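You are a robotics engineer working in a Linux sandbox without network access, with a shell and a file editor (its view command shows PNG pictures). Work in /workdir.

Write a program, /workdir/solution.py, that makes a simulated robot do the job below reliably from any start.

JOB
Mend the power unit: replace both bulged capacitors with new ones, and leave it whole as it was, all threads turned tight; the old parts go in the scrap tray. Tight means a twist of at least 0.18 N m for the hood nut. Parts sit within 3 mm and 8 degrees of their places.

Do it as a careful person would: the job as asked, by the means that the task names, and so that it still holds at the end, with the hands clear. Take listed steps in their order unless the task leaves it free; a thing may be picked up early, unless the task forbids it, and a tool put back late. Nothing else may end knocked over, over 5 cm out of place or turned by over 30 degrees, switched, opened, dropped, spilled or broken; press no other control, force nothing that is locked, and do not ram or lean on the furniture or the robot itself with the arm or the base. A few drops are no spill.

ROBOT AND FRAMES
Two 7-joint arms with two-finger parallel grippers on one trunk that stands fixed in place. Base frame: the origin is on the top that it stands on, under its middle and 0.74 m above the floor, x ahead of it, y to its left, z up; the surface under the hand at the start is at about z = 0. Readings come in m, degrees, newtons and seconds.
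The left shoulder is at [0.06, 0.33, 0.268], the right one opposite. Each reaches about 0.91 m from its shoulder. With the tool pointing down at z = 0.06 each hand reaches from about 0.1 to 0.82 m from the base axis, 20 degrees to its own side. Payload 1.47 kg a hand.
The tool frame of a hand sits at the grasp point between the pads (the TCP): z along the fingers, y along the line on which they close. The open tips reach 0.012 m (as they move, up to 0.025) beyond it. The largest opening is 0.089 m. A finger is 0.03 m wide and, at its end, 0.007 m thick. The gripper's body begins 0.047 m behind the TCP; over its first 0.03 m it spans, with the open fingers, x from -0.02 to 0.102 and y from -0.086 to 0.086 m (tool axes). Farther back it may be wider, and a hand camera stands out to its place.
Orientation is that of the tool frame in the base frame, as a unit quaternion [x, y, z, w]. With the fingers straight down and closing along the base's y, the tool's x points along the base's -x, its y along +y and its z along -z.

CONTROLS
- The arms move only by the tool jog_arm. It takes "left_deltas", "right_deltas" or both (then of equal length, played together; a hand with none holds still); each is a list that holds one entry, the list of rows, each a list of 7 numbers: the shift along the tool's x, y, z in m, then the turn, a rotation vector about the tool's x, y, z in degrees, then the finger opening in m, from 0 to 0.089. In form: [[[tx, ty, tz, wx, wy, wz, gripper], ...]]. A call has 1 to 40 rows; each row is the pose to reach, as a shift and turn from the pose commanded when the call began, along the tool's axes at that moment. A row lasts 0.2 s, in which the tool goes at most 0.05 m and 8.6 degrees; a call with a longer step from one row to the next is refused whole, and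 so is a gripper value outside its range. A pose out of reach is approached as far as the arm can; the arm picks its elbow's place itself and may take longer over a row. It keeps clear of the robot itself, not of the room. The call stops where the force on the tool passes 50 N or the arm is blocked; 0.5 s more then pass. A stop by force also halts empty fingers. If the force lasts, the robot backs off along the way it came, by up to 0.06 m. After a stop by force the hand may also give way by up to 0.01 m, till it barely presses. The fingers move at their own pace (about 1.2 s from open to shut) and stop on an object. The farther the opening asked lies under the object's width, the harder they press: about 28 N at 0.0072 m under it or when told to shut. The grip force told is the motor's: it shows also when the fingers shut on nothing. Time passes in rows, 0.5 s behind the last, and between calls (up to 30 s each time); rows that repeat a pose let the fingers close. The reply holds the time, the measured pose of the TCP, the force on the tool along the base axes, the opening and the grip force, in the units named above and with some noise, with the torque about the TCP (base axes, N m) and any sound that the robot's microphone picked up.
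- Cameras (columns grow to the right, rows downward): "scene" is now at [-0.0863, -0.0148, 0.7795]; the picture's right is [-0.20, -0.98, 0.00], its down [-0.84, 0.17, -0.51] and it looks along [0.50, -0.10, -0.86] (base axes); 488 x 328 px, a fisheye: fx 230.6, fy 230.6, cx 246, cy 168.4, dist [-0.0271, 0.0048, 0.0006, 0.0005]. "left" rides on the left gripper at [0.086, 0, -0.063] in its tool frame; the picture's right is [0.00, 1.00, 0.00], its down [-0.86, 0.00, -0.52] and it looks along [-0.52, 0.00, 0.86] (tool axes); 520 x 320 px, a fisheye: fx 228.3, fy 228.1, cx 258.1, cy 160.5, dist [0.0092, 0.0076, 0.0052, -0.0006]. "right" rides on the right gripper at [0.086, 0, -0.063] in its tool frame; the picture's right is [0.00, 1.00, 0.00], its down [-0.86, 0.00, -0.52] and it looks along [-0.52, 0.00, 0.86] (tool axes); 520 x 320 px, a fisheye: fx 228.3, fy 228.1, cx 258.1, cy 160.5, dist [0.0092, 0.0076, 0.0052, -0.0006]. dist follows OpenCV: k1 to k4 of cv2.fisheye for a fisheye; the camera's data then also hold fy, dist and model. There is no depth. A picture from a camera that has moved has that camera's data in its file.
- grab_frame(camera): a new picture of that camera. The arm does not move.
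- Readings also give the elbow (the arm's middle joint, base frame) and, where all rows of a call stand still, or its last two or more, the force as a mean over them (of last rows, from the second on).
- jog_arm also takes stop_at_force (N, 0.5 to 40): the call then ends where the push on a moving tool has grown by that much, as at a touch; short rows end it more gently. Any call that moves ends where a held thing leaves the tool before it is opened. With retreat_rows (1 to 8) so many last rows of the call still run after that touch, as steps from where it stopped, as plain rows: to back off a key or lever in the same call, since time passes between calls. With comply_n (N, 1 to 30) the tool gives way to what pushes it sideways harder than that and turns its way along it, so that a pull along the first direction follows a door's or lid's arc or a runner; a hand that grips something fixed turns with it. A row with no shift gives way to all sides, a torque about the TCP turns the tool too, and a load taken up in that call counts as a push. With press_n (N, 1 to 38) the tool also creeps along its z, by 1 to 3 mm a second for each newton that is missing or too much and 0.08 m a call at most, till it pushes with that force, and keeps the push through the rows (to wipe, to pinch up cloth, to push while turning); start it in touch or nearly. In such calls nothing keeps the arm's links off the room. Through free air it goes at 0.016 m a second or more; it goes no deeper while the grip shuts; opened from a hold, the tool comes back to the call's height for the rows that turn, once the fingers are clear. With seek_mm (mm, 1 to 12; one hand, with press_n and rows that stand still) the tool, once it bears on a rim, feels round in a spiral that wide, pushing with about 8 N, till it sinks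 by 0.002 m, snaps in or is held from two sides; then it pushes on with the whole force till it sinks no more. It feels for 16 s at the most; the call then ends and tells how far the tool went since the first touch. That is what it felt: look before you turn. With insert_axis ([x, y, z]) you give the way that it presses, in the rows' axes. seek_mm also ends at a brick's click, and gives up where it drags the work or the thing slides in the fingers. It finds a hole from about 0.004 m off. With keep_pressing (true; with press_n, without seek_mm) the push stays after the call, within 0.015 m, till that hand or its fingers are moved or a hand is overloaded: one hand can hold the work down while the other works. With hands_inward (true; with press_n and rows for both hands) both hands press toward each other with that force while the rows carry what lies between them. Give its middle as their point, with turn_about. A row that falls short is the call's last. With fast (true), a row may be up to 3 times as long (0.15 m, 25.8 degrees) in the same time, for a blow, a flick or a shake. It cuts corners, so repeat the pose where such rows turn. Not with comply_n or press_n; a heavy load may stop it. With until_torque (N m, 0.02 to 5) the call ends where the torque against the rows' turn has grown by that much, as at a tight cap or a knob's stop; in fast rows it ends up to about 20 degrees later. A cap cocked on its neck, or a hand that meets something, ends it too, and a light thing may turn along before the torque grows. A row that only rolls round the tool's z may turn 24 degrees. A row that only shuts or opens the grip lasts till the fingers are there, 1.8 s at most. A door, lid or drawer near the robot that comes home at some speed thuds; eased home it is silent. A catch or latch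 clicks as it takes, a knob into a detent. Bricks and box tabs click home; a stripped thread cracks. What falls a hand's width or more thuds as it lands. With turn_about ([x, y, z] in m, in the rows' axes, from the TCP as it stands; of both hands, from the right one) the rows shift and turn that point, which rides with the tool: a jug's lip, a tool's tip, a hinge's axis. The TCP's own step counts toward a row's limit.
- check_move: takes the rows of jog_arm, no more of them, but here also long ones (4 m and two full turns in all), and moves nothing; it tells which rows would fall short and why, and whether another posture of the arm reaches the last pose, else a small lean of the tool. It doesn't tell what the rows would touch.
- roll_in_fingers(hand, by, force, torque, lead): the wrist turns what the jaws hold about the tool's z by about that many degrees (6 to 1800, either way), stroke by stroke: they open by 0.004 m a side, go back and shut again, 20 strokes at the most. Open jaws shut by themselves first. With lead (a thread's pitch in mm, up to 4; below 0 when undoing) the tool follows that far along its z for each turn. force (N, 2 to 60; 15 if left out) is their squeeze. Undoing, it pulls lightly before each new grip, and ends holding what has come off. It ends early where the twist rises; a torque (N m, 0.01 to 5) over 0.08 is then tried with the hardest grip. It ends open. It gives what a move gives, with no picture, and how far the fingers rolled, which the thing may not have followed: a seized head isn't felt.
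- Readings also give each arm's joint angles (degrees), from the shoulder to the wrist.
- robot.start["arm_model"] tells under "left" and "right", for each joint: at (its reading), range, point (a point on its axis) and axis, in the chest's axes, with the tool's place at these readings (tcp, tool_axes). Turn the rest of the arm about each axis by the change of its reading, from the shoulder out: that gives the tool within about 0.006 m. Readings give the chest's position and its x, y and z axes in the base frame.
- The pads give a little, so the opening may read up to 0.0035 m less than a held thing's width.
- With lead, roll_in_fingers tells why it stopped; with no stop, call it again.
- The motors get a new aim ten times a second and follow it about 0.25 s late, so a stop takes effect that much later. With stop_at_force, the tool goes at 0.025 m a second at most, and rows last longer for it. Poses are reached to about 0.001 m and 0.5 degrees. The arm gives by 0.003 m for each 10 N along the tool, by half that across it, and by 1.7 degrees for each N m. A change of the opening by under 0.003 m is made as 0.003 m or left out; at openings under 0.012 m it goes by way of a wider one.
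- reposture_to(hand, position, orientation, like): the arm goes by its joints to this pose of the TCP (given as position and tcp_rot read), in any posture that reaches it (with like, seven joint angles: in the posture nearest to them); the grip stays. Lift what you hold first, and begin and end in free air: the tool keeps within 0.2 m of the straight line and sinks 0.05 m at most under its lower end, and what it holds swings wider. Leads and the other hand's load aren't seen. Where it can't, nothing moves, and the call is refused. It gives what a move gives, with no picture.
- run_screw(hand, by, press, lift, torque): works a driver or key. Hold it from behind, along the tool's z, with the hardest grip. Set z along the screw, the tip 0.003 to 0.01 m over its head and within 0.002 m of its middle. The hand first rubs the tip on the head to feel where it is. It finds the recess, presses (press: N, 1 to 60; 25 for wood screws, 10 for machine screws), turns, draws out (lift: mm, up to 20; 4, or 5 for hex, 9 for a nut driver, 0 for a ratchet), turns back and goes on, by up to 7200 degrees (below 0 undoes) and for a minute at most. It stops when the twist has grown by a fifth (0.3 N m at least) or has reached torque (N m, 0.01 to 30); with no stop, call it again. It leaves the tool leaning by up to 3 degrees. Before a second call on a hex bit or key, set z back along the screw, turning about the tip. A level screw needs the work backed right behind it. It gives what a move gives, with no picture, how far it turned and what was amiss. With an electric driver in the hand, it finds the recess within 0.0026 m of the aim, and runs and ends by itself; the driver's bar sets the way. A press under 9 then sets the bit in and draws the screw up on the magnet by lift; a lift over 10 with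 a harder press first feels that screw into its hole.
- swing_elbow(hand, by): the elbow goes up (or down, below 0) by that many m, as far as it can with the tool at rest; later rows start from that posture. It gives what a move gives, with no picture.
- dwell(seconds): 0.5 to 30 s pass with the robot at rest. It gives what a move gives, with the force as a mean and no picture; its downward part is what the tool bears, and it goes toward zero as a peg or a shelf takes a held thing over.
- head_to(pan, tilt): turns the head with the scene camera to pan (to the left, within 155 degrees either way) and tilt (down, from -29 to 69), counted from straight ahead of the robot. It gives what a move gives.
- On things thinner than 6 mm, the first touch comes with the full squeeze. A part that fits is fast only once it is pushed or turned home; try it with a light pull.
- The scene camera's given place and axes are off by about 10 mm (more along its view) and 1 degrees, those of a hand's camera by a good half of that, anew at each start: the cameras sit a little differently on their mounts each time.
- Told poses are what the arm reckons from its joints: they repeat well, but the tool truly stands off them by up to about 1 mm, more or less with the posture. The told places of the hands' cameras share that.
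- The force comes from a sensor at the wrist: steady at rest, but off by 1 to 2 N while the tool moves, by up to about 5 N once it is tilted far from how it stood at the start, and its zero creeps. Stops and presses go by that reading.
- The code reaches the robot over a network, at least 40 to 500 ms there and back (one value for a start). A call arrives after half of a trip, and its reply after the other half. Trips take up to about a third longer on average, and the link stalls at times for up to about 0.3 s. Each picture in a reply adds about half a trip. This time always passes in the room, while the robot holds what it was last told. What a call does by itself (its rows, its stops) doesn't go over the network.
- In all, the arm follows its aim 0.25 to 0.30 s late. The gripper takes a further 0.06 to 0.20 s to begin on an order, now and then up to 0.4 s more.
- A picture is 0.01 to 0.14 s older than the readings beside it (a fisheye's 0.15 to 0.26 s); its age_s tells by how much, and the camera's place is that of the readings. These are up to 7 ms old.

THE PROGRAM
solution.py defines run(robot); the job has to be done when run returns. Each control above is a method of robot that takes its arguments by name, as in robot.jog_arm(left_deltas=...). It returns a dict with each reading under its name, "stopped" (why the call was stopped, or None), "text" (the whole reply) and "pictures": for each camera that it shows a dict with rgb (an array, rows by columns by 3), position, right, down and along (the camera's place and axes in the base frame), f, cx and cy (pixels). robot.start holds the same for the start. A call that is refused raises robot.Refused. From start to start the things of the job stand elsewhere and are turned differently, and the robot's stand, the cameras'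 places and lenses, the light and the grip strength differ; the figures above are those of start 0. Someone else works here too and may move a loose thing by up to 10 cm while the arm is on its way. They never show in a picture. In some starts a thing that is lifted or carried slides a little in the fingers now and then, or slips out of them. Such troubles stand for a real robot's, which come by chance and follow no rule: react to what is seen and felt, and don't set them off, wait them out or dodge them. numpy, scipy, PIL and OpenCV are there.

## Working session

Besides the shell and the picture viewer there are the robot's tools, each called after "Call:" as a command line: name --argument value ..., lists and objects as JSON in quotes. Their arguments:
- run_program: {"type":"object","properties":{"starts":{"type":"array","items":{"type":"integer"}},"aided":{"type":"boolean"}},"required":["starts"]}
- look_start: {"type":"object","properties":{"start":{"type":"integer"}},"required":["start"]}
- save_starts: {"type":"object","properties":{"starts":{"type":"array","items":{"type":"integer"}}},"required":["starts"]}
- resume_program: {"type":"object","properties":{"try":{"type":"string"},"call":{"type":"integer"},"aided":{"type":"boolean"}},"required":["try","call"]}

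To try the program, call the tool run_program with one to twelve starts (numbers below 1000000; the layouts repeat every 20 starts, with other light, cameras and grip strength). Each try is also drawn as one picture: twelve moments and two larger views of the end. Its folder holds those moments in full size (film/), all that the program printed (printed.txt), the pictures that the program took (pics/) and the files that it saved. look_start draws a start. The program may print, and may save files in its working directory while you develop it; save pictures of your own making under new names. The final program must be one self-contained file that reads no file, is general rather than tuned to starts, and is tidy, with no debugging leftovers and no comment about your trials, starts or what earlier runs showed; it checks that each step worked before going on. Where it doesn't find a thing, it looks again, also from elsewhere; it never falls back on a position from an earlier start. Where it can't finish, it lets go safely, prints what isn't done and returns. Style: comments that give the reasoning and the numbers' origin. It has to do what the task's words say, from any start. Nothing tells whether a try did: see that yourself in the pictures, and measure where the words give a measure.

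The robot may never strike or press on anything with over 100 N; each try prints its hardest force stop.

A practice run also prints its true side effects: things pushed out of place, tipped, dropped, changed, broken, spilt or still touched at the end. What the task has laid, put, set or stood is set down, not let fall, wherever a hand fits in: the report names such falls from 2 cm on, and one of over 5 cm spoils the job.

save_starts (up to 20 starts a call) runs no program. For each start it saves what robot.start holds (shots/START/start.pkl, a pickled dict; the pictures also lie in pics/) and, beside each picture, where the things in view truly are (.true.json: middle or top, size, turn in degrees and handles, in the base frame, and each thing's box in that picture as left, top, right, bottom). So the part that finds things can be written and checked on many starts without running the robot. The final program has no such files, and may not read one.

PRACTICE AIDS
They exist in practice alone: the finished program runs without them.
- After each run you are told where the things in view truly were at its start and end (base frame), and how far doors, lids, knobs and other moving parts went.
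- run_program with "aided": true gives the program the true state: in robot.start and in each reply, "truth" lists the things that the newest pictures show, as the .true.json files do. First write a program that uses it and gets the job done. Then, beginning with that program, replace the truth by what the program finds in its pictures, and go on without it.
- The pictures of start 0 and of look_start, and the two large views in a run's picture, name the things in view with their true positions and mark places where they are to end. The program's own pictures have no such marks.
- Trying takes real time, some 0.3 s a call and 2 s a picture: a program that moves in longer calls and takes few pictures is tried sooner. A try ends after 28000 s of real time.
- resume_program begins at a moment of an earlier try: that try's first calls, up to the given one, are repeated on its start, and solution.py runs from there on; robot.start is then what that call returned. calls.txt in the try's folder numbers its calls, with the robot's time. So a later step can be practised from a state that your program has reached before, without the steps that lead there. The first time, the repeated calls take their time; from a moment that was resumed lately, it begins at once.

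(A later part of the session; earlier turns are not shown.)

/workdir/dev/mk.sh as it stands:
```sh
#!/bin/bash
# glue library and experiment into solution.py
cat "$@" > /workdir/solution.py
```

View /workdir/view/b.png

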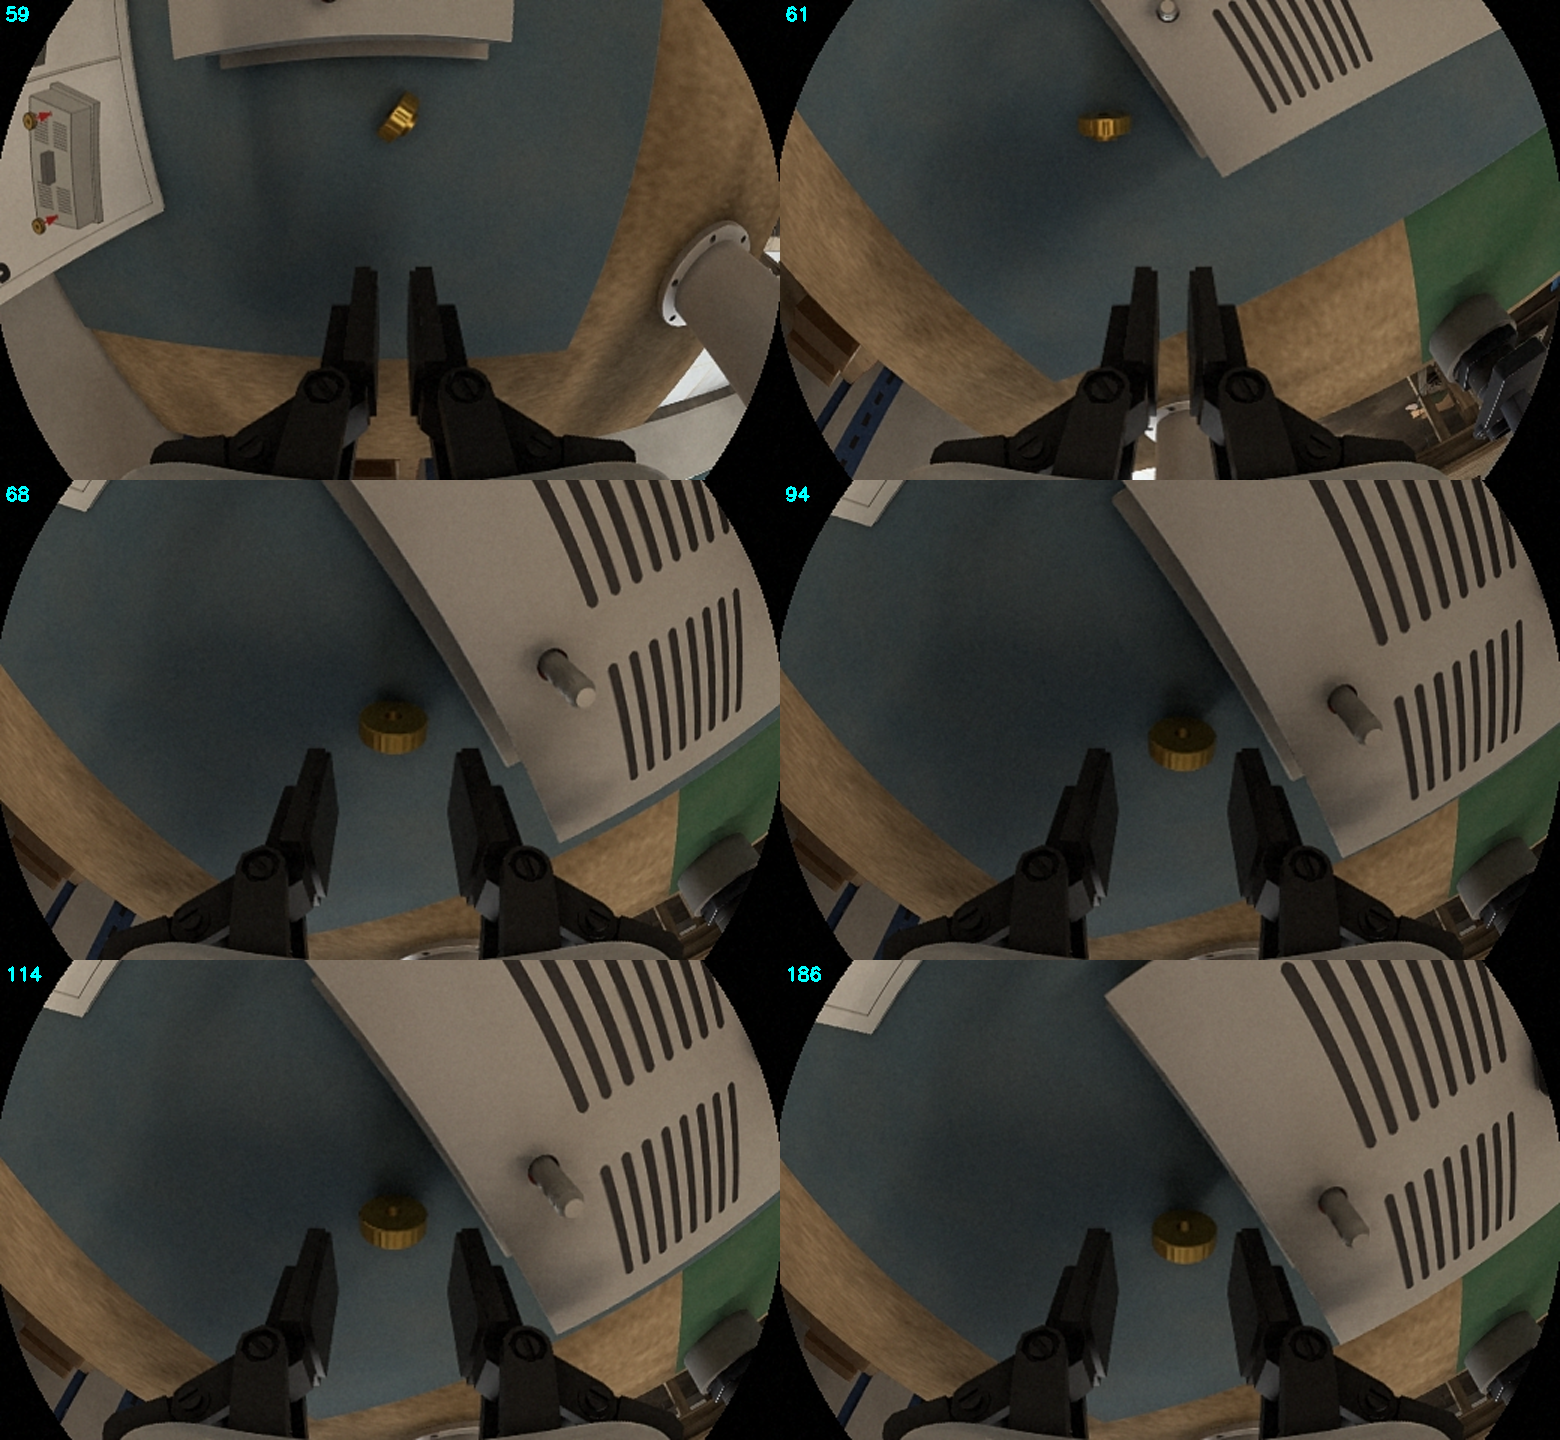

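```bash
cd /workdir; ls src; wc -l src/*.py solution.py; cmp solution.py final_v3.py && echo same; cat final.sh mk.sh
```

```text
d_all.py
d_drop.py
d_fault.py
d_flip.py
d_hood.py
d_mix.py
d_old.py
d_open.py
d_plug.py
d_spare.py
d_t.py
d_x.py
hooks.py
s1_base.py
s2_vision.py
s3_arm.py
s4_hand.py
s5_job.py
s6_run.py
     1 src/d_all.py
    23 src/d_drop.py
    24 src/d_fault.py
    16 src/d_flip.py
    22 src/d_hood.py
    29 src/d_mix.py
    22 src/d_old.py
     1 src/d_open.py
    29 src/d_plug.py
     9 src/d_spare.py
    28 src/d_t.py
    19 src/d_x.py
    81 src/hooks.py
   108 src/s1_base.py
   519 src/s2_vision.py
   202 src/s3_arm.py
   227 src/s4_hand.py
  1242 src/s5_job.py
    13 src/s6_run.py
  2265 solution.py
  4880 total
same
#!/bin/bash
# builds the final solution.py: no hooks, no notes
cd /workdir/src
cat s1_base.py s2_vision.py s3_arm.py s4_hand.py s5_job.py s6_run.py > /tmp/raw.py
python3 - <<'P'
import ast
s=open('/tmp/raw.py').read(); L=s.split('\n'); drop=set()
for n in ast.walk(ast.parse(s)):
    if isinstance(n,ast.Expr) and isinstance(n.value,ast.Call) and getattr(n.value.func,'attr','')=='note': drop|=set(range(n.lineno-1,n.end_lineno))
    if isinstance(n,ast.FunctionDef) and n.name=='note': drop|=set(range(n.lineno-1,n.end_lineno+1))
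out='\n'.join(l for i,l in enumerate(L) if i not in drop).rstrip('\n')+'\n'
ast.parse(out); assert 'note(' not in out
open('/workdir/solution.py','w').write(out); print(out.count('\n'),'lines; longest',max(map(len,out.split('\n'))))
P
#!/bin/bash
# usage: mk.sh driver.py [run step]
cd /workdir/src
cat s1_base.py s2_vision.py s3_arm.py s4_hand.py s5_job.py hooks.py "$1" > ../solution.py
if [ -n "$2" ]; then
  L=$(grep "^{'step': $3," ../runs/$2/states.txt | tail -1); echo "STATE = $L" >> ../solution.py; echo "$L" | cut -c1-30
fi
python3 -c "import ast;ast.parse(open('/workdir/solution.py').read())"
```

```bash
cd /workdir; sed -n 1,420p src/s5_job.py
```

```text
# ---------------------------------------------------------------------------- the job

class Part(NamedTuple):
    """A thing that is looked for.  The fields from blocks on are for those that come off the unit."""
    name: str
    shape: Shape
    height: float                # of its top over what it lies on
    step: int                    # between the yaws that a search tries
    blocks: Callable = None      # the room that it takes in a given pose
    seat: Pose = None            # of its top, in the unit's frame
    above: float = None          # of the grasp point over its top
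    width: float = None          # between the shut fingers
    opening: float = None        # of the fingers as they come down round it
    rest: tuple = None           # where it waits, on the free left of the mat
    room: tuple = None           # half the size that it needs there
    asides: tuple = (0,)         # of the grasp point towards the camera, the usual one first


NUTS = [Part(name, NUT, NUT_H, 180, nut_blocks, Pose([0, stud, HOOD_Z + NUT_H]), above=0.0145, width=2 * NUT_R,
             opening=0.040, rest=(x, 0.296), room=(0.03, 0.03), asides=(0, 0.008, -0.008))
        for name, stud, x in zip(('left nut', 'right nut'), STUDS, (-0.055, 0.045))]
HOOD_PART = Part('hood', HOOD, HOOD_H, 3, hood_blocks, Pose([0, 0, HOOD_Z]), above=0.028, width=0.016,
                 opening=0.040, rest=(-0.005, 0.205), room=(0.066, 0.117))
# Gripped 18 mm off its middle, the bar has its near end in the picture.
BAR_PART = Part('clamp bar', BAR, BAR_H, 2, bar_blocks, Pose([0, 0, BAR_Z]), above=0.0187, width=0.016,
                opening=0.032, rest=(-0.005, 0.336), room=(0.016, 0.11),
                asides=(0.018, 0, 0.035, -0.018, 0.05, -0.035, -0.05, 0.07, -0.07))
TRAY_PART = Part('tray', TRAY, TRAY_Z - MAT_Z, 5)
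HOLDER_PART = Part('holder', HOLDER, HOLDER_Z - MAT_Z, 5)

TRAVEL_Z = 0.135                 # keeps the fingertips 13 mm over the handle, the highest thing
THREAD = 0.006                   # length over which a nut engages
SEATED = 0.0025                  # a load this near its seat's height is home
STROKE = 270.0                   # of the wrist, when it turns a nut
TIGHT = 0.24                     # N m read at the wrist: the 0.18 asked for, and thrice the reading's noise
LEANING_YAWS = (150, 135, 120, 105)          # leaning far, the hand must point away from the trunk
STAINED = 0.2                    # share of a capacitor's top: between a new one's 0.03 and an old one's 0.5
CAP_ABOVE = 0.022                # grasp point over a standing capacitor's middle
# With its stripe up, to either side, or down.  The stripe's edge is easily taken for the body's,
# so each group is searched by itself.
LYING_GROUPS = [[lying(towards, roll) for towards in range(0, 180, 10) for roll in rolls]
                for rolls in ((0, 25, -25), (50, 72, 95), (-50, -72, -95), (180,))]
STANDING_TURNS = [turn('z', yaw) for yaw in range(0, 360, 15)]
UPENDED_TURNS = [R @ turn('x', 180) for R in STANDING_TURNS]


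def slope(part):
    """Of its axis from the upright, whichever end is up."""
    return np.degrees(np.arcsin(min(part.slant, 1)))


def stands(part):
    """On either end."""
    return slope(part) < 45


def upright(part):
    return part.R[2, 2] > 0.7


class Job:
    def __init__(self, robot):
        self.robot, self.arm = robot, Arm(robot, 'left')
        self.told_mount = self.arm.pose.inverse() @ camera_pose(robot.start['pictures']['left'])
        self.mount, self.offset = self.told_mount, Pose()
        self.unit = None         # level pose at table height; y runs along the row of sockets
        self.site = None         # where the unit first stood; the mat and the leaflet go by this
        self.hood_seat = HOOD_PART.seat                                 # in the unit's frame
        self.filled, self.bulged = set(SOCKETS), []
        self.tray = self.holder = None
        self.scrapped = 0.0      # share of the tray's floor that was covered at the last count
        self.loose = {}          # last known pose of each part that is off its seat, by name
        self.load = self.held = None                                    # name, and pose in the tool's frame
        self.haven = None        # (point, yaw) where the load can be put back
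        self.moves = []          # (place, move) of what has been tried since the last grip

    # ------------------------------------------------------------------------ looking

    def view_of(self, picture):
        tool = self.offset.inverse() @ camera_pose(picture) @ self.told_mount.inverse()
        return View(picture, tool, self.mount, self.arm.width)

    def look(self):
        return self.view_of(self.robot.grab_frame(camera='left')['pictures']['left'])

    def travel(self, goal, opening=None, over=TRAVEL_Z, exact=False):
        """Up, across at a safe height, and down to the goal."""
        here, route = self.arm.aim, []
        if here.p[2] < over - 0.002:
            route.append(here._replace(p=at_height(here.p, over)))
        across = [at_height(end.p, max(over, end.p[2])) for end in (here, goal)]
        if self.site and apart(*across) > 0.12:
            # A turning hand needs 0.07 m of room in front of the leaflet.
            for end, stance in zip(across, (here, goal)):
                if self.site.local(end)[0] > LEAFLET_X - 0.07:
                    route.append(stance._replace(p=self.site([0.05, *self.site.local(end)[1:]])))
        route.append(goal._replace(p=across[1]))
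        if goal.p[2] > over - 0.012:
            self.arm.go(*route, goal, opening=opening, exact=exact)
        else:
            self.arm.go(*route, opening=opening)
            self.arm.descend(goal, exact)

    def look_at(self, point, yaw=None, z=TRAVEL_Z, size=0.0):
        """A picture with the point nearly under the camera, clear of the fingers and their shade.

        The picture ends just behind the camera, so a thing of some size is put further forward."""
        yaw = self.side_yaw(point) if yaw is None else yaw
        height = z + 0.063 - point[2]
        ahead = turn('z', yaw) @ [0.086 - max(0.22 * height, size - 0.2 * height), 0, 0]
        with suppress(FellShort):                                       # a picture from nearby serves too
            self.travel(Stance(self.within_reach(at_height(point, z) + ahead), yaw))
        return self.look()

    def side_yaw(self, point):
        """Camera towards the robot's right, as for all work in the unit, or as near that as it goes."""
        return self.arm.easy_yaw(point, self.site.yaw + 90, spread=120)

    def within_reach(self, point):
        """The nearest place where the left hand can point down, clear of leaflet, rack and right arm."""
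        x, y, z = self.site.local(point)
        point = self.site([min(x, 0.08) if abs(y) < 0.33 else x, min(y, BENCH_END - 0.12), z])
        for shoulder, least, most in ((SHOULDERS['right'], 0.18, np.inf), (SHOULDERS['left'], 0.23, 0.68)):
            out = (point - shoulder) * [1, 1, 0]
            point = point + out * (np.clip(np.linalg.norm(out), least, most) / np.linalg.norm(out) - 1)
        return point

    def places_round(self, near):
        """Where to look for a thing that is not just where it was expected, the nearest first."""
        grid = [self.site([x, y, near[2]]) for x in (-0.02, -0.16) for y in np.arange(-0.45, 0.46, 0.15)]
        places = [near + self.site.R @ [0, y, 0] for y in (0, -0.1, 0.1)] + sorted(grid, key=lambda p: apart(p, near))
        return [place for place in places if apart(self.within_reach(place), place) < 0.1]

    def over_unit(self, point, margin=0.006):
        return np.all(np.abs(self.unit.local(point)[:2]) < np.add([0.069, 0.122], margin))

    def on_mat(self, point, margin):
        return np.all(np.abs(self.site.local(point)[:2]) < np.add([MAT_FRONT, MAT_SIDE], margin))

    def in_tray(self, point, margin=0.0):
        return np.all(np.abs(self.tray.local(point)[:2]) < np.add([0.046, 0.063], margin))

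    def floors(self, point, margin):
        """Heights that a thing within margin of the point can rest on."""
        heights, hood = [], self.loose.get(HOOD_PART.name)
        if not self.over_unit(point, -margin):
            heights += [MAT_Z] if self.on_mat(point, -margin) else [MAT_Z, 0.0]
        if self.over_unit(point, margin):
            heights += [BOARD_Z, BOARD_Z + CAP_H] if hood else [HOOD_Z]
        if hood and over(point, hood_blocks(hood), margin):
            heights += [MAT_Z + HOOD_H]
        return heights

    def at_rest(self, part, pose):
        """Where a part that was let go ends up.  Beside the unit it lies flat, or a nut on its rim.

        The hand's height is not to be trusted for that: the part may have slid in the fingers."""
        if self.over_unit(pose.p):
            return pose
        floor = min(self.floors(pose.p, 0), key=lambda z: abs(z + part.height - pose.p[2]))
        R = turn('z', pose.yaw) if stands(pose) else lying(heading(pose.R[:, 2]))
        return Pose(at_height(pose.p, floor + part.height), R)

    def known_pose(self, part):
        return self.loose.get(part.name) or self.unit @ part.seat

    def seated(self, part, pose):
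        """A nut counts as soon as it is on its stud."""
        offset = self.unit.local(pose.p) - part.seat.p
        if part.shape is NUT:
            return np.hypot(*offset[:2]) < 0.005 and abs(offset[2] - THREAD / 2) < 0.007 and slope(pose) < 15
        return np.linalg.norm(offset) < 0.003 and abs(wrap(pose.yaw - self.unit.yaw, 180)) < 2

    def lies_clear(self, part, pose):
        """Flat beside the unit.  A nut may also be on its rim, but needs room all round."""
        if self.over_unit(pose.p) or pose.p[2] > MAT_Z + part.height + 0.004:
            return False
        if part.shape is NUT:
            return not 12 < slope(pose) < 75 and not over(pose.p, self.blocks(part.name), 0.03)
        return slope(pose) < 5

    def astray(self, part, pose):
        """Of a part that comes off the unit: whether it is neither on its seat nor laid down."""
        return bool(part.seat) and not self.seated(part, pose) and not self.lies_clear(part, pose)

    def close_look(self, part, guess):
        """The match for a part within about a centimetre of the guess, and a view of it."""
        shape, z = part.shape, max(TRAVEL_Z, guess.p[2] + 0.09)
        view = self.look_at(guess.p, z=z, size=shape.size)
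        match = refine(view, shape, guess)
        if match.quality < 0.85:
            match = preferring(match, fit([view], shape, match.pose, rise=0.01, tilt=8))
        if shape in (NUT, BAR) and match.quality > 0.5 and (match.quality < 0.85 or self.astray(part, match.pose)):
            # It may lie up on something, which takes two views to tell.
            yaw = self.grip_yaws(part, match.pose)[0]
            left = turn('z', yaw)[:, 1]
            views = [self.look_at(match.pose.p + y * left, yaw, z, shape.size) for y in (0.035, -0.035)]
            match, view = fit(views, shape, match.pose), views[0]
            if match.quality < 0.85:
                match = preferring(match, aslant(views, shape, match.pose))
            self.note('two views')
        self.note('locate', part.name, match.quality, match.pose.p * 1000, match.pose.yaw, match.pose.R[:, 2])
        return match, view

    def guesses_near(self, part, place):
        """What might be the part in a view of the place, the likeliest first."""
        view = self.look_at(place, z=0.16 + part.height, size=0.08)
        turns = [turn('z', yaw) for yaw in range(0, 180, part.step)]
        turns += [lying(towards) for towards in range(0, 360, 15) if part.shape is NUT]
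        guesses = []
        for floor in self.floors(place, 0.15):
            poses = [match.pose for match in scan(view, part.shape, at_height(place, floor + part.height), 0.15, turns)]
            poses = [pose for pose in poses if floor in self.floors(pose.p, part.shape.size)]
            guesses += [fit([view], part.shape, pose, tilt=0 if stands(pose) else 5) for pose in poses[:3]]
        return by_quality(guesses)

    def locate(self, part, expected):
        """Finds a part where it is expected, else round there; returns its pose and a close view.

        Other things may match by up to 0.7, so the search goes on till a clear find or to its end."""
        twins = [self.known_pose(nut) for nut in NUTS if part.shape is NUT and nut is not part]

        def wanted(match, quality):
            if part is HOLDER_PART and apart(match.pose.p, expected.p) < 0.002:
                quality -= 0.2                                          # it is as it was, though spares hide much of it
            return match.quality > quality and all(apart(match.pose.p, twin.p) > 0.02 for twin in twins)

        first = self.at_rest(part, expected)
        if part is HOOD_PART and self.astray(part, expected):           # seen from well above its raised end
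            first = hood_aslant(self.look_at(expected.p, z=0.24, size=PATCHES.size), expected).pose
        finds = [self.close_look(part, first)]
        for place in [] if wanted(finds[0][0], 0.7 if stands(expected) else 0.62) else self.places_round(expected.p):
            for guess in [match for match in self.guesses_near(part, place) if wanted(match, 0.5)][:2]:
                if not any(wanted(match, 0.75) or np.linalg.norm(match.pose.p - guess.pose.p) < 0.004
                           for match, _ in finds):
                    finds.append(self.close_look(part, guess.pose))
            if any(wanted(match, 0.75) for match, _ in finds):
                break
        finds = [(match, view) for match, view in finds if wanted(match, 0.62)]
        if not finds:
            raise Trouble(f'the {part.name} is not to be found')
        (pose, _, _), view = max(finds, key=lambda find: find[0].quality)
        return pose @ Pose(R=turn('z', 180 * round(wrap(expected.yaw - pose.yaw) / 180))), view

    def locate_tray(self):
        """The first guess, here and for the holder, is its usual place on the mat."""
        pose, view = self.locate(TRAY_PART, self.tray or self.site @ Pose([0, -0.28, TRAY_Z]))
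        self.tray = level(pose.p, pose.p[2], pose.yaw)
        return view

    def locate_holder(self):
        pose, view = self.locate(HOLDER_PART, self.holder or self.site @ Pose([-0.08, -0.225, HOLDER_Z]))
        tops = [floor + HOLDER_PART.height for floor in self.floors(pose.p, 0.02)]
        self.holder = level(pose.p, min(tops, key=lambda z: abs(z - pose.p[2])), pose.yaw)
        return view

    def blocks(self, taken=None):
        """All that is known to stand in the hand's way, but for the part that is or will be taken."""
        blocks = unit_blocks(self.unit, self.filled) + leaflet_blocks(self.site)
        blocks += (tray_blocks(self.tray) if self.tray else []) + (holder_blocks(self.holder) if self.holder else [])
        return blocks + [block for part in (*NUTS, HOOD_PART, BAR_PART) if part.name not in (taken, self.load)
                         for block in part.blocks(self.known_pose(part))]

    def note(self, *words):
        pass

    # ------------------------------------------------------------------------ the unit

    def find_unit(self):
        """Finds the hood, and from it both the unit and the true seat of the camera."""
        turns = [turn('z', yaw) for yaw in range(-90, 90, 3)]
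        for y in (0.12, 0.28, -0.04):
            self.travel(Stance(np.array([0.36, y, 0.27]), 180.0))
            view = self.look()
            # Uncalibrated, the camera's height is off by enough to matter to the vents' spacing.
            rough = [scan(view, HOOD, np.array([0.37, y, HOOD_Z + rise]), 0.16, turns)[0]
                     for rise in np.linspace(-0.02, 0.02, 5)]
            match = best_of(fit([view], HOOD, guess.pose, rise=0.02, tilt=3) for guess in rough)
            self.note('hood', match.quality, match.pose.p * 1000, match.pose.yaw)
            if match.quality > 0.75:                                    # vents one step out match by 0.65
                break
        else:
            raise Trouble('the unit is not to be found')
        hood = level(match.pose.p, HOOD_Z, wrap(match.pose.yaw, 180))
        pictures, tools = [], []
        for x, y, yaw in ((0, 0, 255), (-0.03, 0.05, 180), (-0.03, -0.05, 180), (-0.04, 0, 90), (0.04, 0, 90)):
            self.travel(Stance(hood([x, y, 0.095]), hood.yaw + yaw))
            pictures.append(self.look().lens)
            tools.append(self.arm.pose)
        self.told_mount, self.offset = told_seat(tools, [camera_pose(picture) for picture in pictures])
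        mount, hood, misfit = calibrate([self.view_of(picture) for picture in pictures], self.told_mount, hood)
        self.note('told', self.told_mount.p * 1000, self.offset.p * 1000)
        self.note('calibrated', misfit, hood.p * 1000, hood.yaw, (mount.p - self.mount.p) * 1000)
        if misfit > 0.7:                                                # pixels; 0.2 to 0.4 is usual
            raise Trouble('the views of the hood do not agree')
        self.mount = mount
        self.unit = self.site = level(hood.p, 0, hood.yaw)

    def unit_face(self):
        """What shows of the unit just now, and where that is in the unit's frame."""
        return (BASE, Pose([0, 0, BASE_Z])) if HOOD_PART.name in self.loose else (HOOD, self.hood_seat)

    def sight_unit(self):
        """Measures the unit anew, wherever within 0.12 m it now stands."""
        shape, seat = self.unit_face()
        for rise in (0.13, 0.17, 0.13):
            face = self.unit @ seat
            view = self.look_at(face.p, 90 + self.unit.yaw, face.p[2] + rise, shape.size)
            match = refine(view, shape, face)
            self.note('sight', match.quality, (match.pose.p - face.p) * 1000, match.pose.yaw - face.yaw)
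            if match.quality < 0.6:
                turns = [face.R @ turn('z', yaw) for yaw in range(-45, 46, 3)]
                match = best_of(fit([view], shape, guess.pose) for guess in search(view, shape, face.p, 0.12, turns))
            if match.quality > 0.45:
                self.unit = match.pose @ seat.inverse()
                if match.quality > 0.55 and apart(match.pose.p, face.p) < 0.015:
                    return
        raise Trouble('the unit is not where it was')

    def check_unit(self, view):
        """Makes sure from a close view that the unit has not been moved, and follows a small shift."""
        shape, seat = self.unit_face()
        face = self.unit @ seat
        match = fit([view], shape, face, spin=2)
        shift = apart(match.pose.p, face.p)
        self.note('unit', match.quality, (match.pose.p - face.p) * 1000, match.pose.yaw - face.yaw)
        if match.quality < 0.25 or shift > 0.0025:
            raise Moved('the unit has moved')
        if match.quality > 0.5 and shift > 0.001:                       # less is within the view's error
            self.unit = match.pose @ seat.inverse()

    # ------------------------------------------------------------------------ taking and laying down

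    def untried(self, thing, move):
        """Notes a move; False if it was made before on a thing in that place, so in vain."""
        if any(move == earlier and apart(thing.p, place) < 0.006 for place, earlier in self.moves):
            return False
        self.moves.append((thing.p, move))
        return True

    def grip(self, name, pose, stance, width):
        """Down from above with open fingers, and shut; the width tells whether the part is there."""
        arm = self.arm
        if arm.feel(stance, 7) and arm.pose.p[2] > stance.p[2] + 0.004:
            raise Trouble('the fingers met something on the way down')
        arm.fingers(0)
        if not -0.004 < arm.width - width < 0.003:
            raise Trouble(f'the fingers closed on {arm.width:.3f} m instead of {width:.3f} m')
        arm.holding, self.load, self.haven = width, name, None
        self.held = arm.pose.inverse() @ pose
        self.held.p[1] = 0                                              # the closing fingers centre it
        self.moves.clear()

    def recheck(self, shape, view):
        """Finds the load in a picture: it may have slid or swung between the fingers.

        One view hardly tells a level shift from a slide down the fingers.  The grip is sure to
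        about a millimetre, so more than that is taken for a slide."""
        was = view.tool @ self.held
        shifted = fit([view], shape, was)
        slid = best_of(fit([view], shape, Pose(was.p - [0, 0, by], was.R), shift=0.0001, rise=0.003, tilt=3)
                       for by in np.arange(-0.002, 0.009, 0.002))
        match = preferring(shifted, slid) if apart(shifted.pose.p, was.p) < 0.0015 else preferring(slid, shifted)
        self.note('held', shifted.quality, (now := view.tool.inverse() @ shifted.pose).p * 1000, yaw_in_hand(now), 'was', self.held.p * 1000, yaw_in_hand(self.held),
                  'free', slid.quality, (free := view.tool.inverse() @ slid.pose).p * 1000, free.R[:2, 2] * 57.3, 'SLID' * (match is slid))
        if match.quality < (0.55 if shape in (HOOD, BAR) else 0.4):     # slid lengthwise, these still half match
            raise Trouble(f'the {self.load} does not sit in the fingers as it should')
        self.held = view.tool.inverse() @ match.pose

    def grip_yaws(self, part, pose):
        """Across a long part or a sloping nut; round a flat nut, any way."""
        arm = self.arm
        if part.shape is not NUT:
            return [arm.easy_yaw(pose.p, heading(pose.R[:, 1]), 180)]
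        if slope(pose) < 12:
            return [arm.easy_yaw(pose.p, self.side_yaw(pose.p) + more) for more in (0, 90, -90, 180, 45, -45)]
        yaw = heading(pose.R[:, 2]) + 180                               # so that a lean will bring its top up
        return [arm.easy_yaw(pose.p, yaw, 360 if abs(wrap(yaw - arm.middle_yaw(pose.p))) < WRIST_RANGE else 180)]

    def pick(self, part, pose, view):
        """Takes hold of a located part from above, where the fingers have room and have not failed before."""
        def grasp(pose, yaw, aside, beside):
            ahead, left, _ = turn('z', yaw).T
            along = ahead if part.shape is NUT else pose.R[:, 1] * np.sign(pose.R[:, 1] @ ahead)
            if part is HOOD_PART and slope(pose) > 5:                   # square to its top, to meet the handle
                square = turn('z', 90 * round(wrap(yaw - pose.yaw) / 90))
                return stance_of(Pose(beside * left) @ pose @ Pose([0, 0, part.above], square @ DOWN), yaw)
            return Stance(pose.p - aside * along + beside * left + [0, 0, part.above], yaw)

        ways = [(yaw, aside, beside)
                for beside in (0, 0.0045, -0.0045) for aside in part.asides for yaw in self.grip_yaws(part, pose)]
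        if not self.seated(part, pose):
            tips = pose.p[2] + part.above - REACH_OF_TIPS
            blocks = [block for block in self.blocks(part.name) + [mat_block(self.site)] if block.top.p[2] > tips]
            ways.sort(key=lambda way: -room_for(grasp(pose, *way), part.opening, blocks, 0.005))
            ways = [next((way for way in ways if self.untried(pose, (round(way[0] / 20), *way[1:]))), ways[0])]
        yaw, *offsets = ways[0]
        highest = pose.p[2] + part.shape.size * pose.slant
        self.travel(backed(grasp(pose, yaw, *offsets), 0.04), part.opening, over=max(TRAVEL_Z, highest + 0.05))
        close = self.look()
        match = preferring(fit([view, close], part.shape, pose), triangulate([view, close], part.shape, pose))
        self.note('pick', part.name, match.quality, match.pose.p * 1000, match.pose.yaw, match.pose.R[:, 2], yaw, offsets)
        # Someone may have moved it since the last picture.
        if match.quality < 0.5 or fit([close], part.shape, match.pose).quality < 0.4 \
                or part is BAR_PART and fit([close], BAR_ENDS, match.pose).quality < 0.25:
            raise Trouble(f'the {part.name} is no longer where it was seen')
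        stance = grasp(match.pose, yaw if part.shape is NUT else yaw + wrap(match.pose.yaw - pose.yaw), *offsets)
        self.arm.descend(backed(stance, 0.025), exact=True)
        self.grip(part.name, match.pose, stance, part.width)
        self.note('gripped', self.held.p * 1000)

    def lower(self, stance, depth=0.004):
        """Lowers the load till it rests, at most depth under the stance; returns how much too high."""
        self.arm.feel(raised(stance, -depth), 3.5, stride=0.002)
        return self.arm.pose.p[2] - stance.p[2]

    def release(self, opening, rise=0.05):
        """Opens the fingers and lifts them clear; returns where the load was left."""
        pose = self.arm.pose @ self.held
        self.load = None
```

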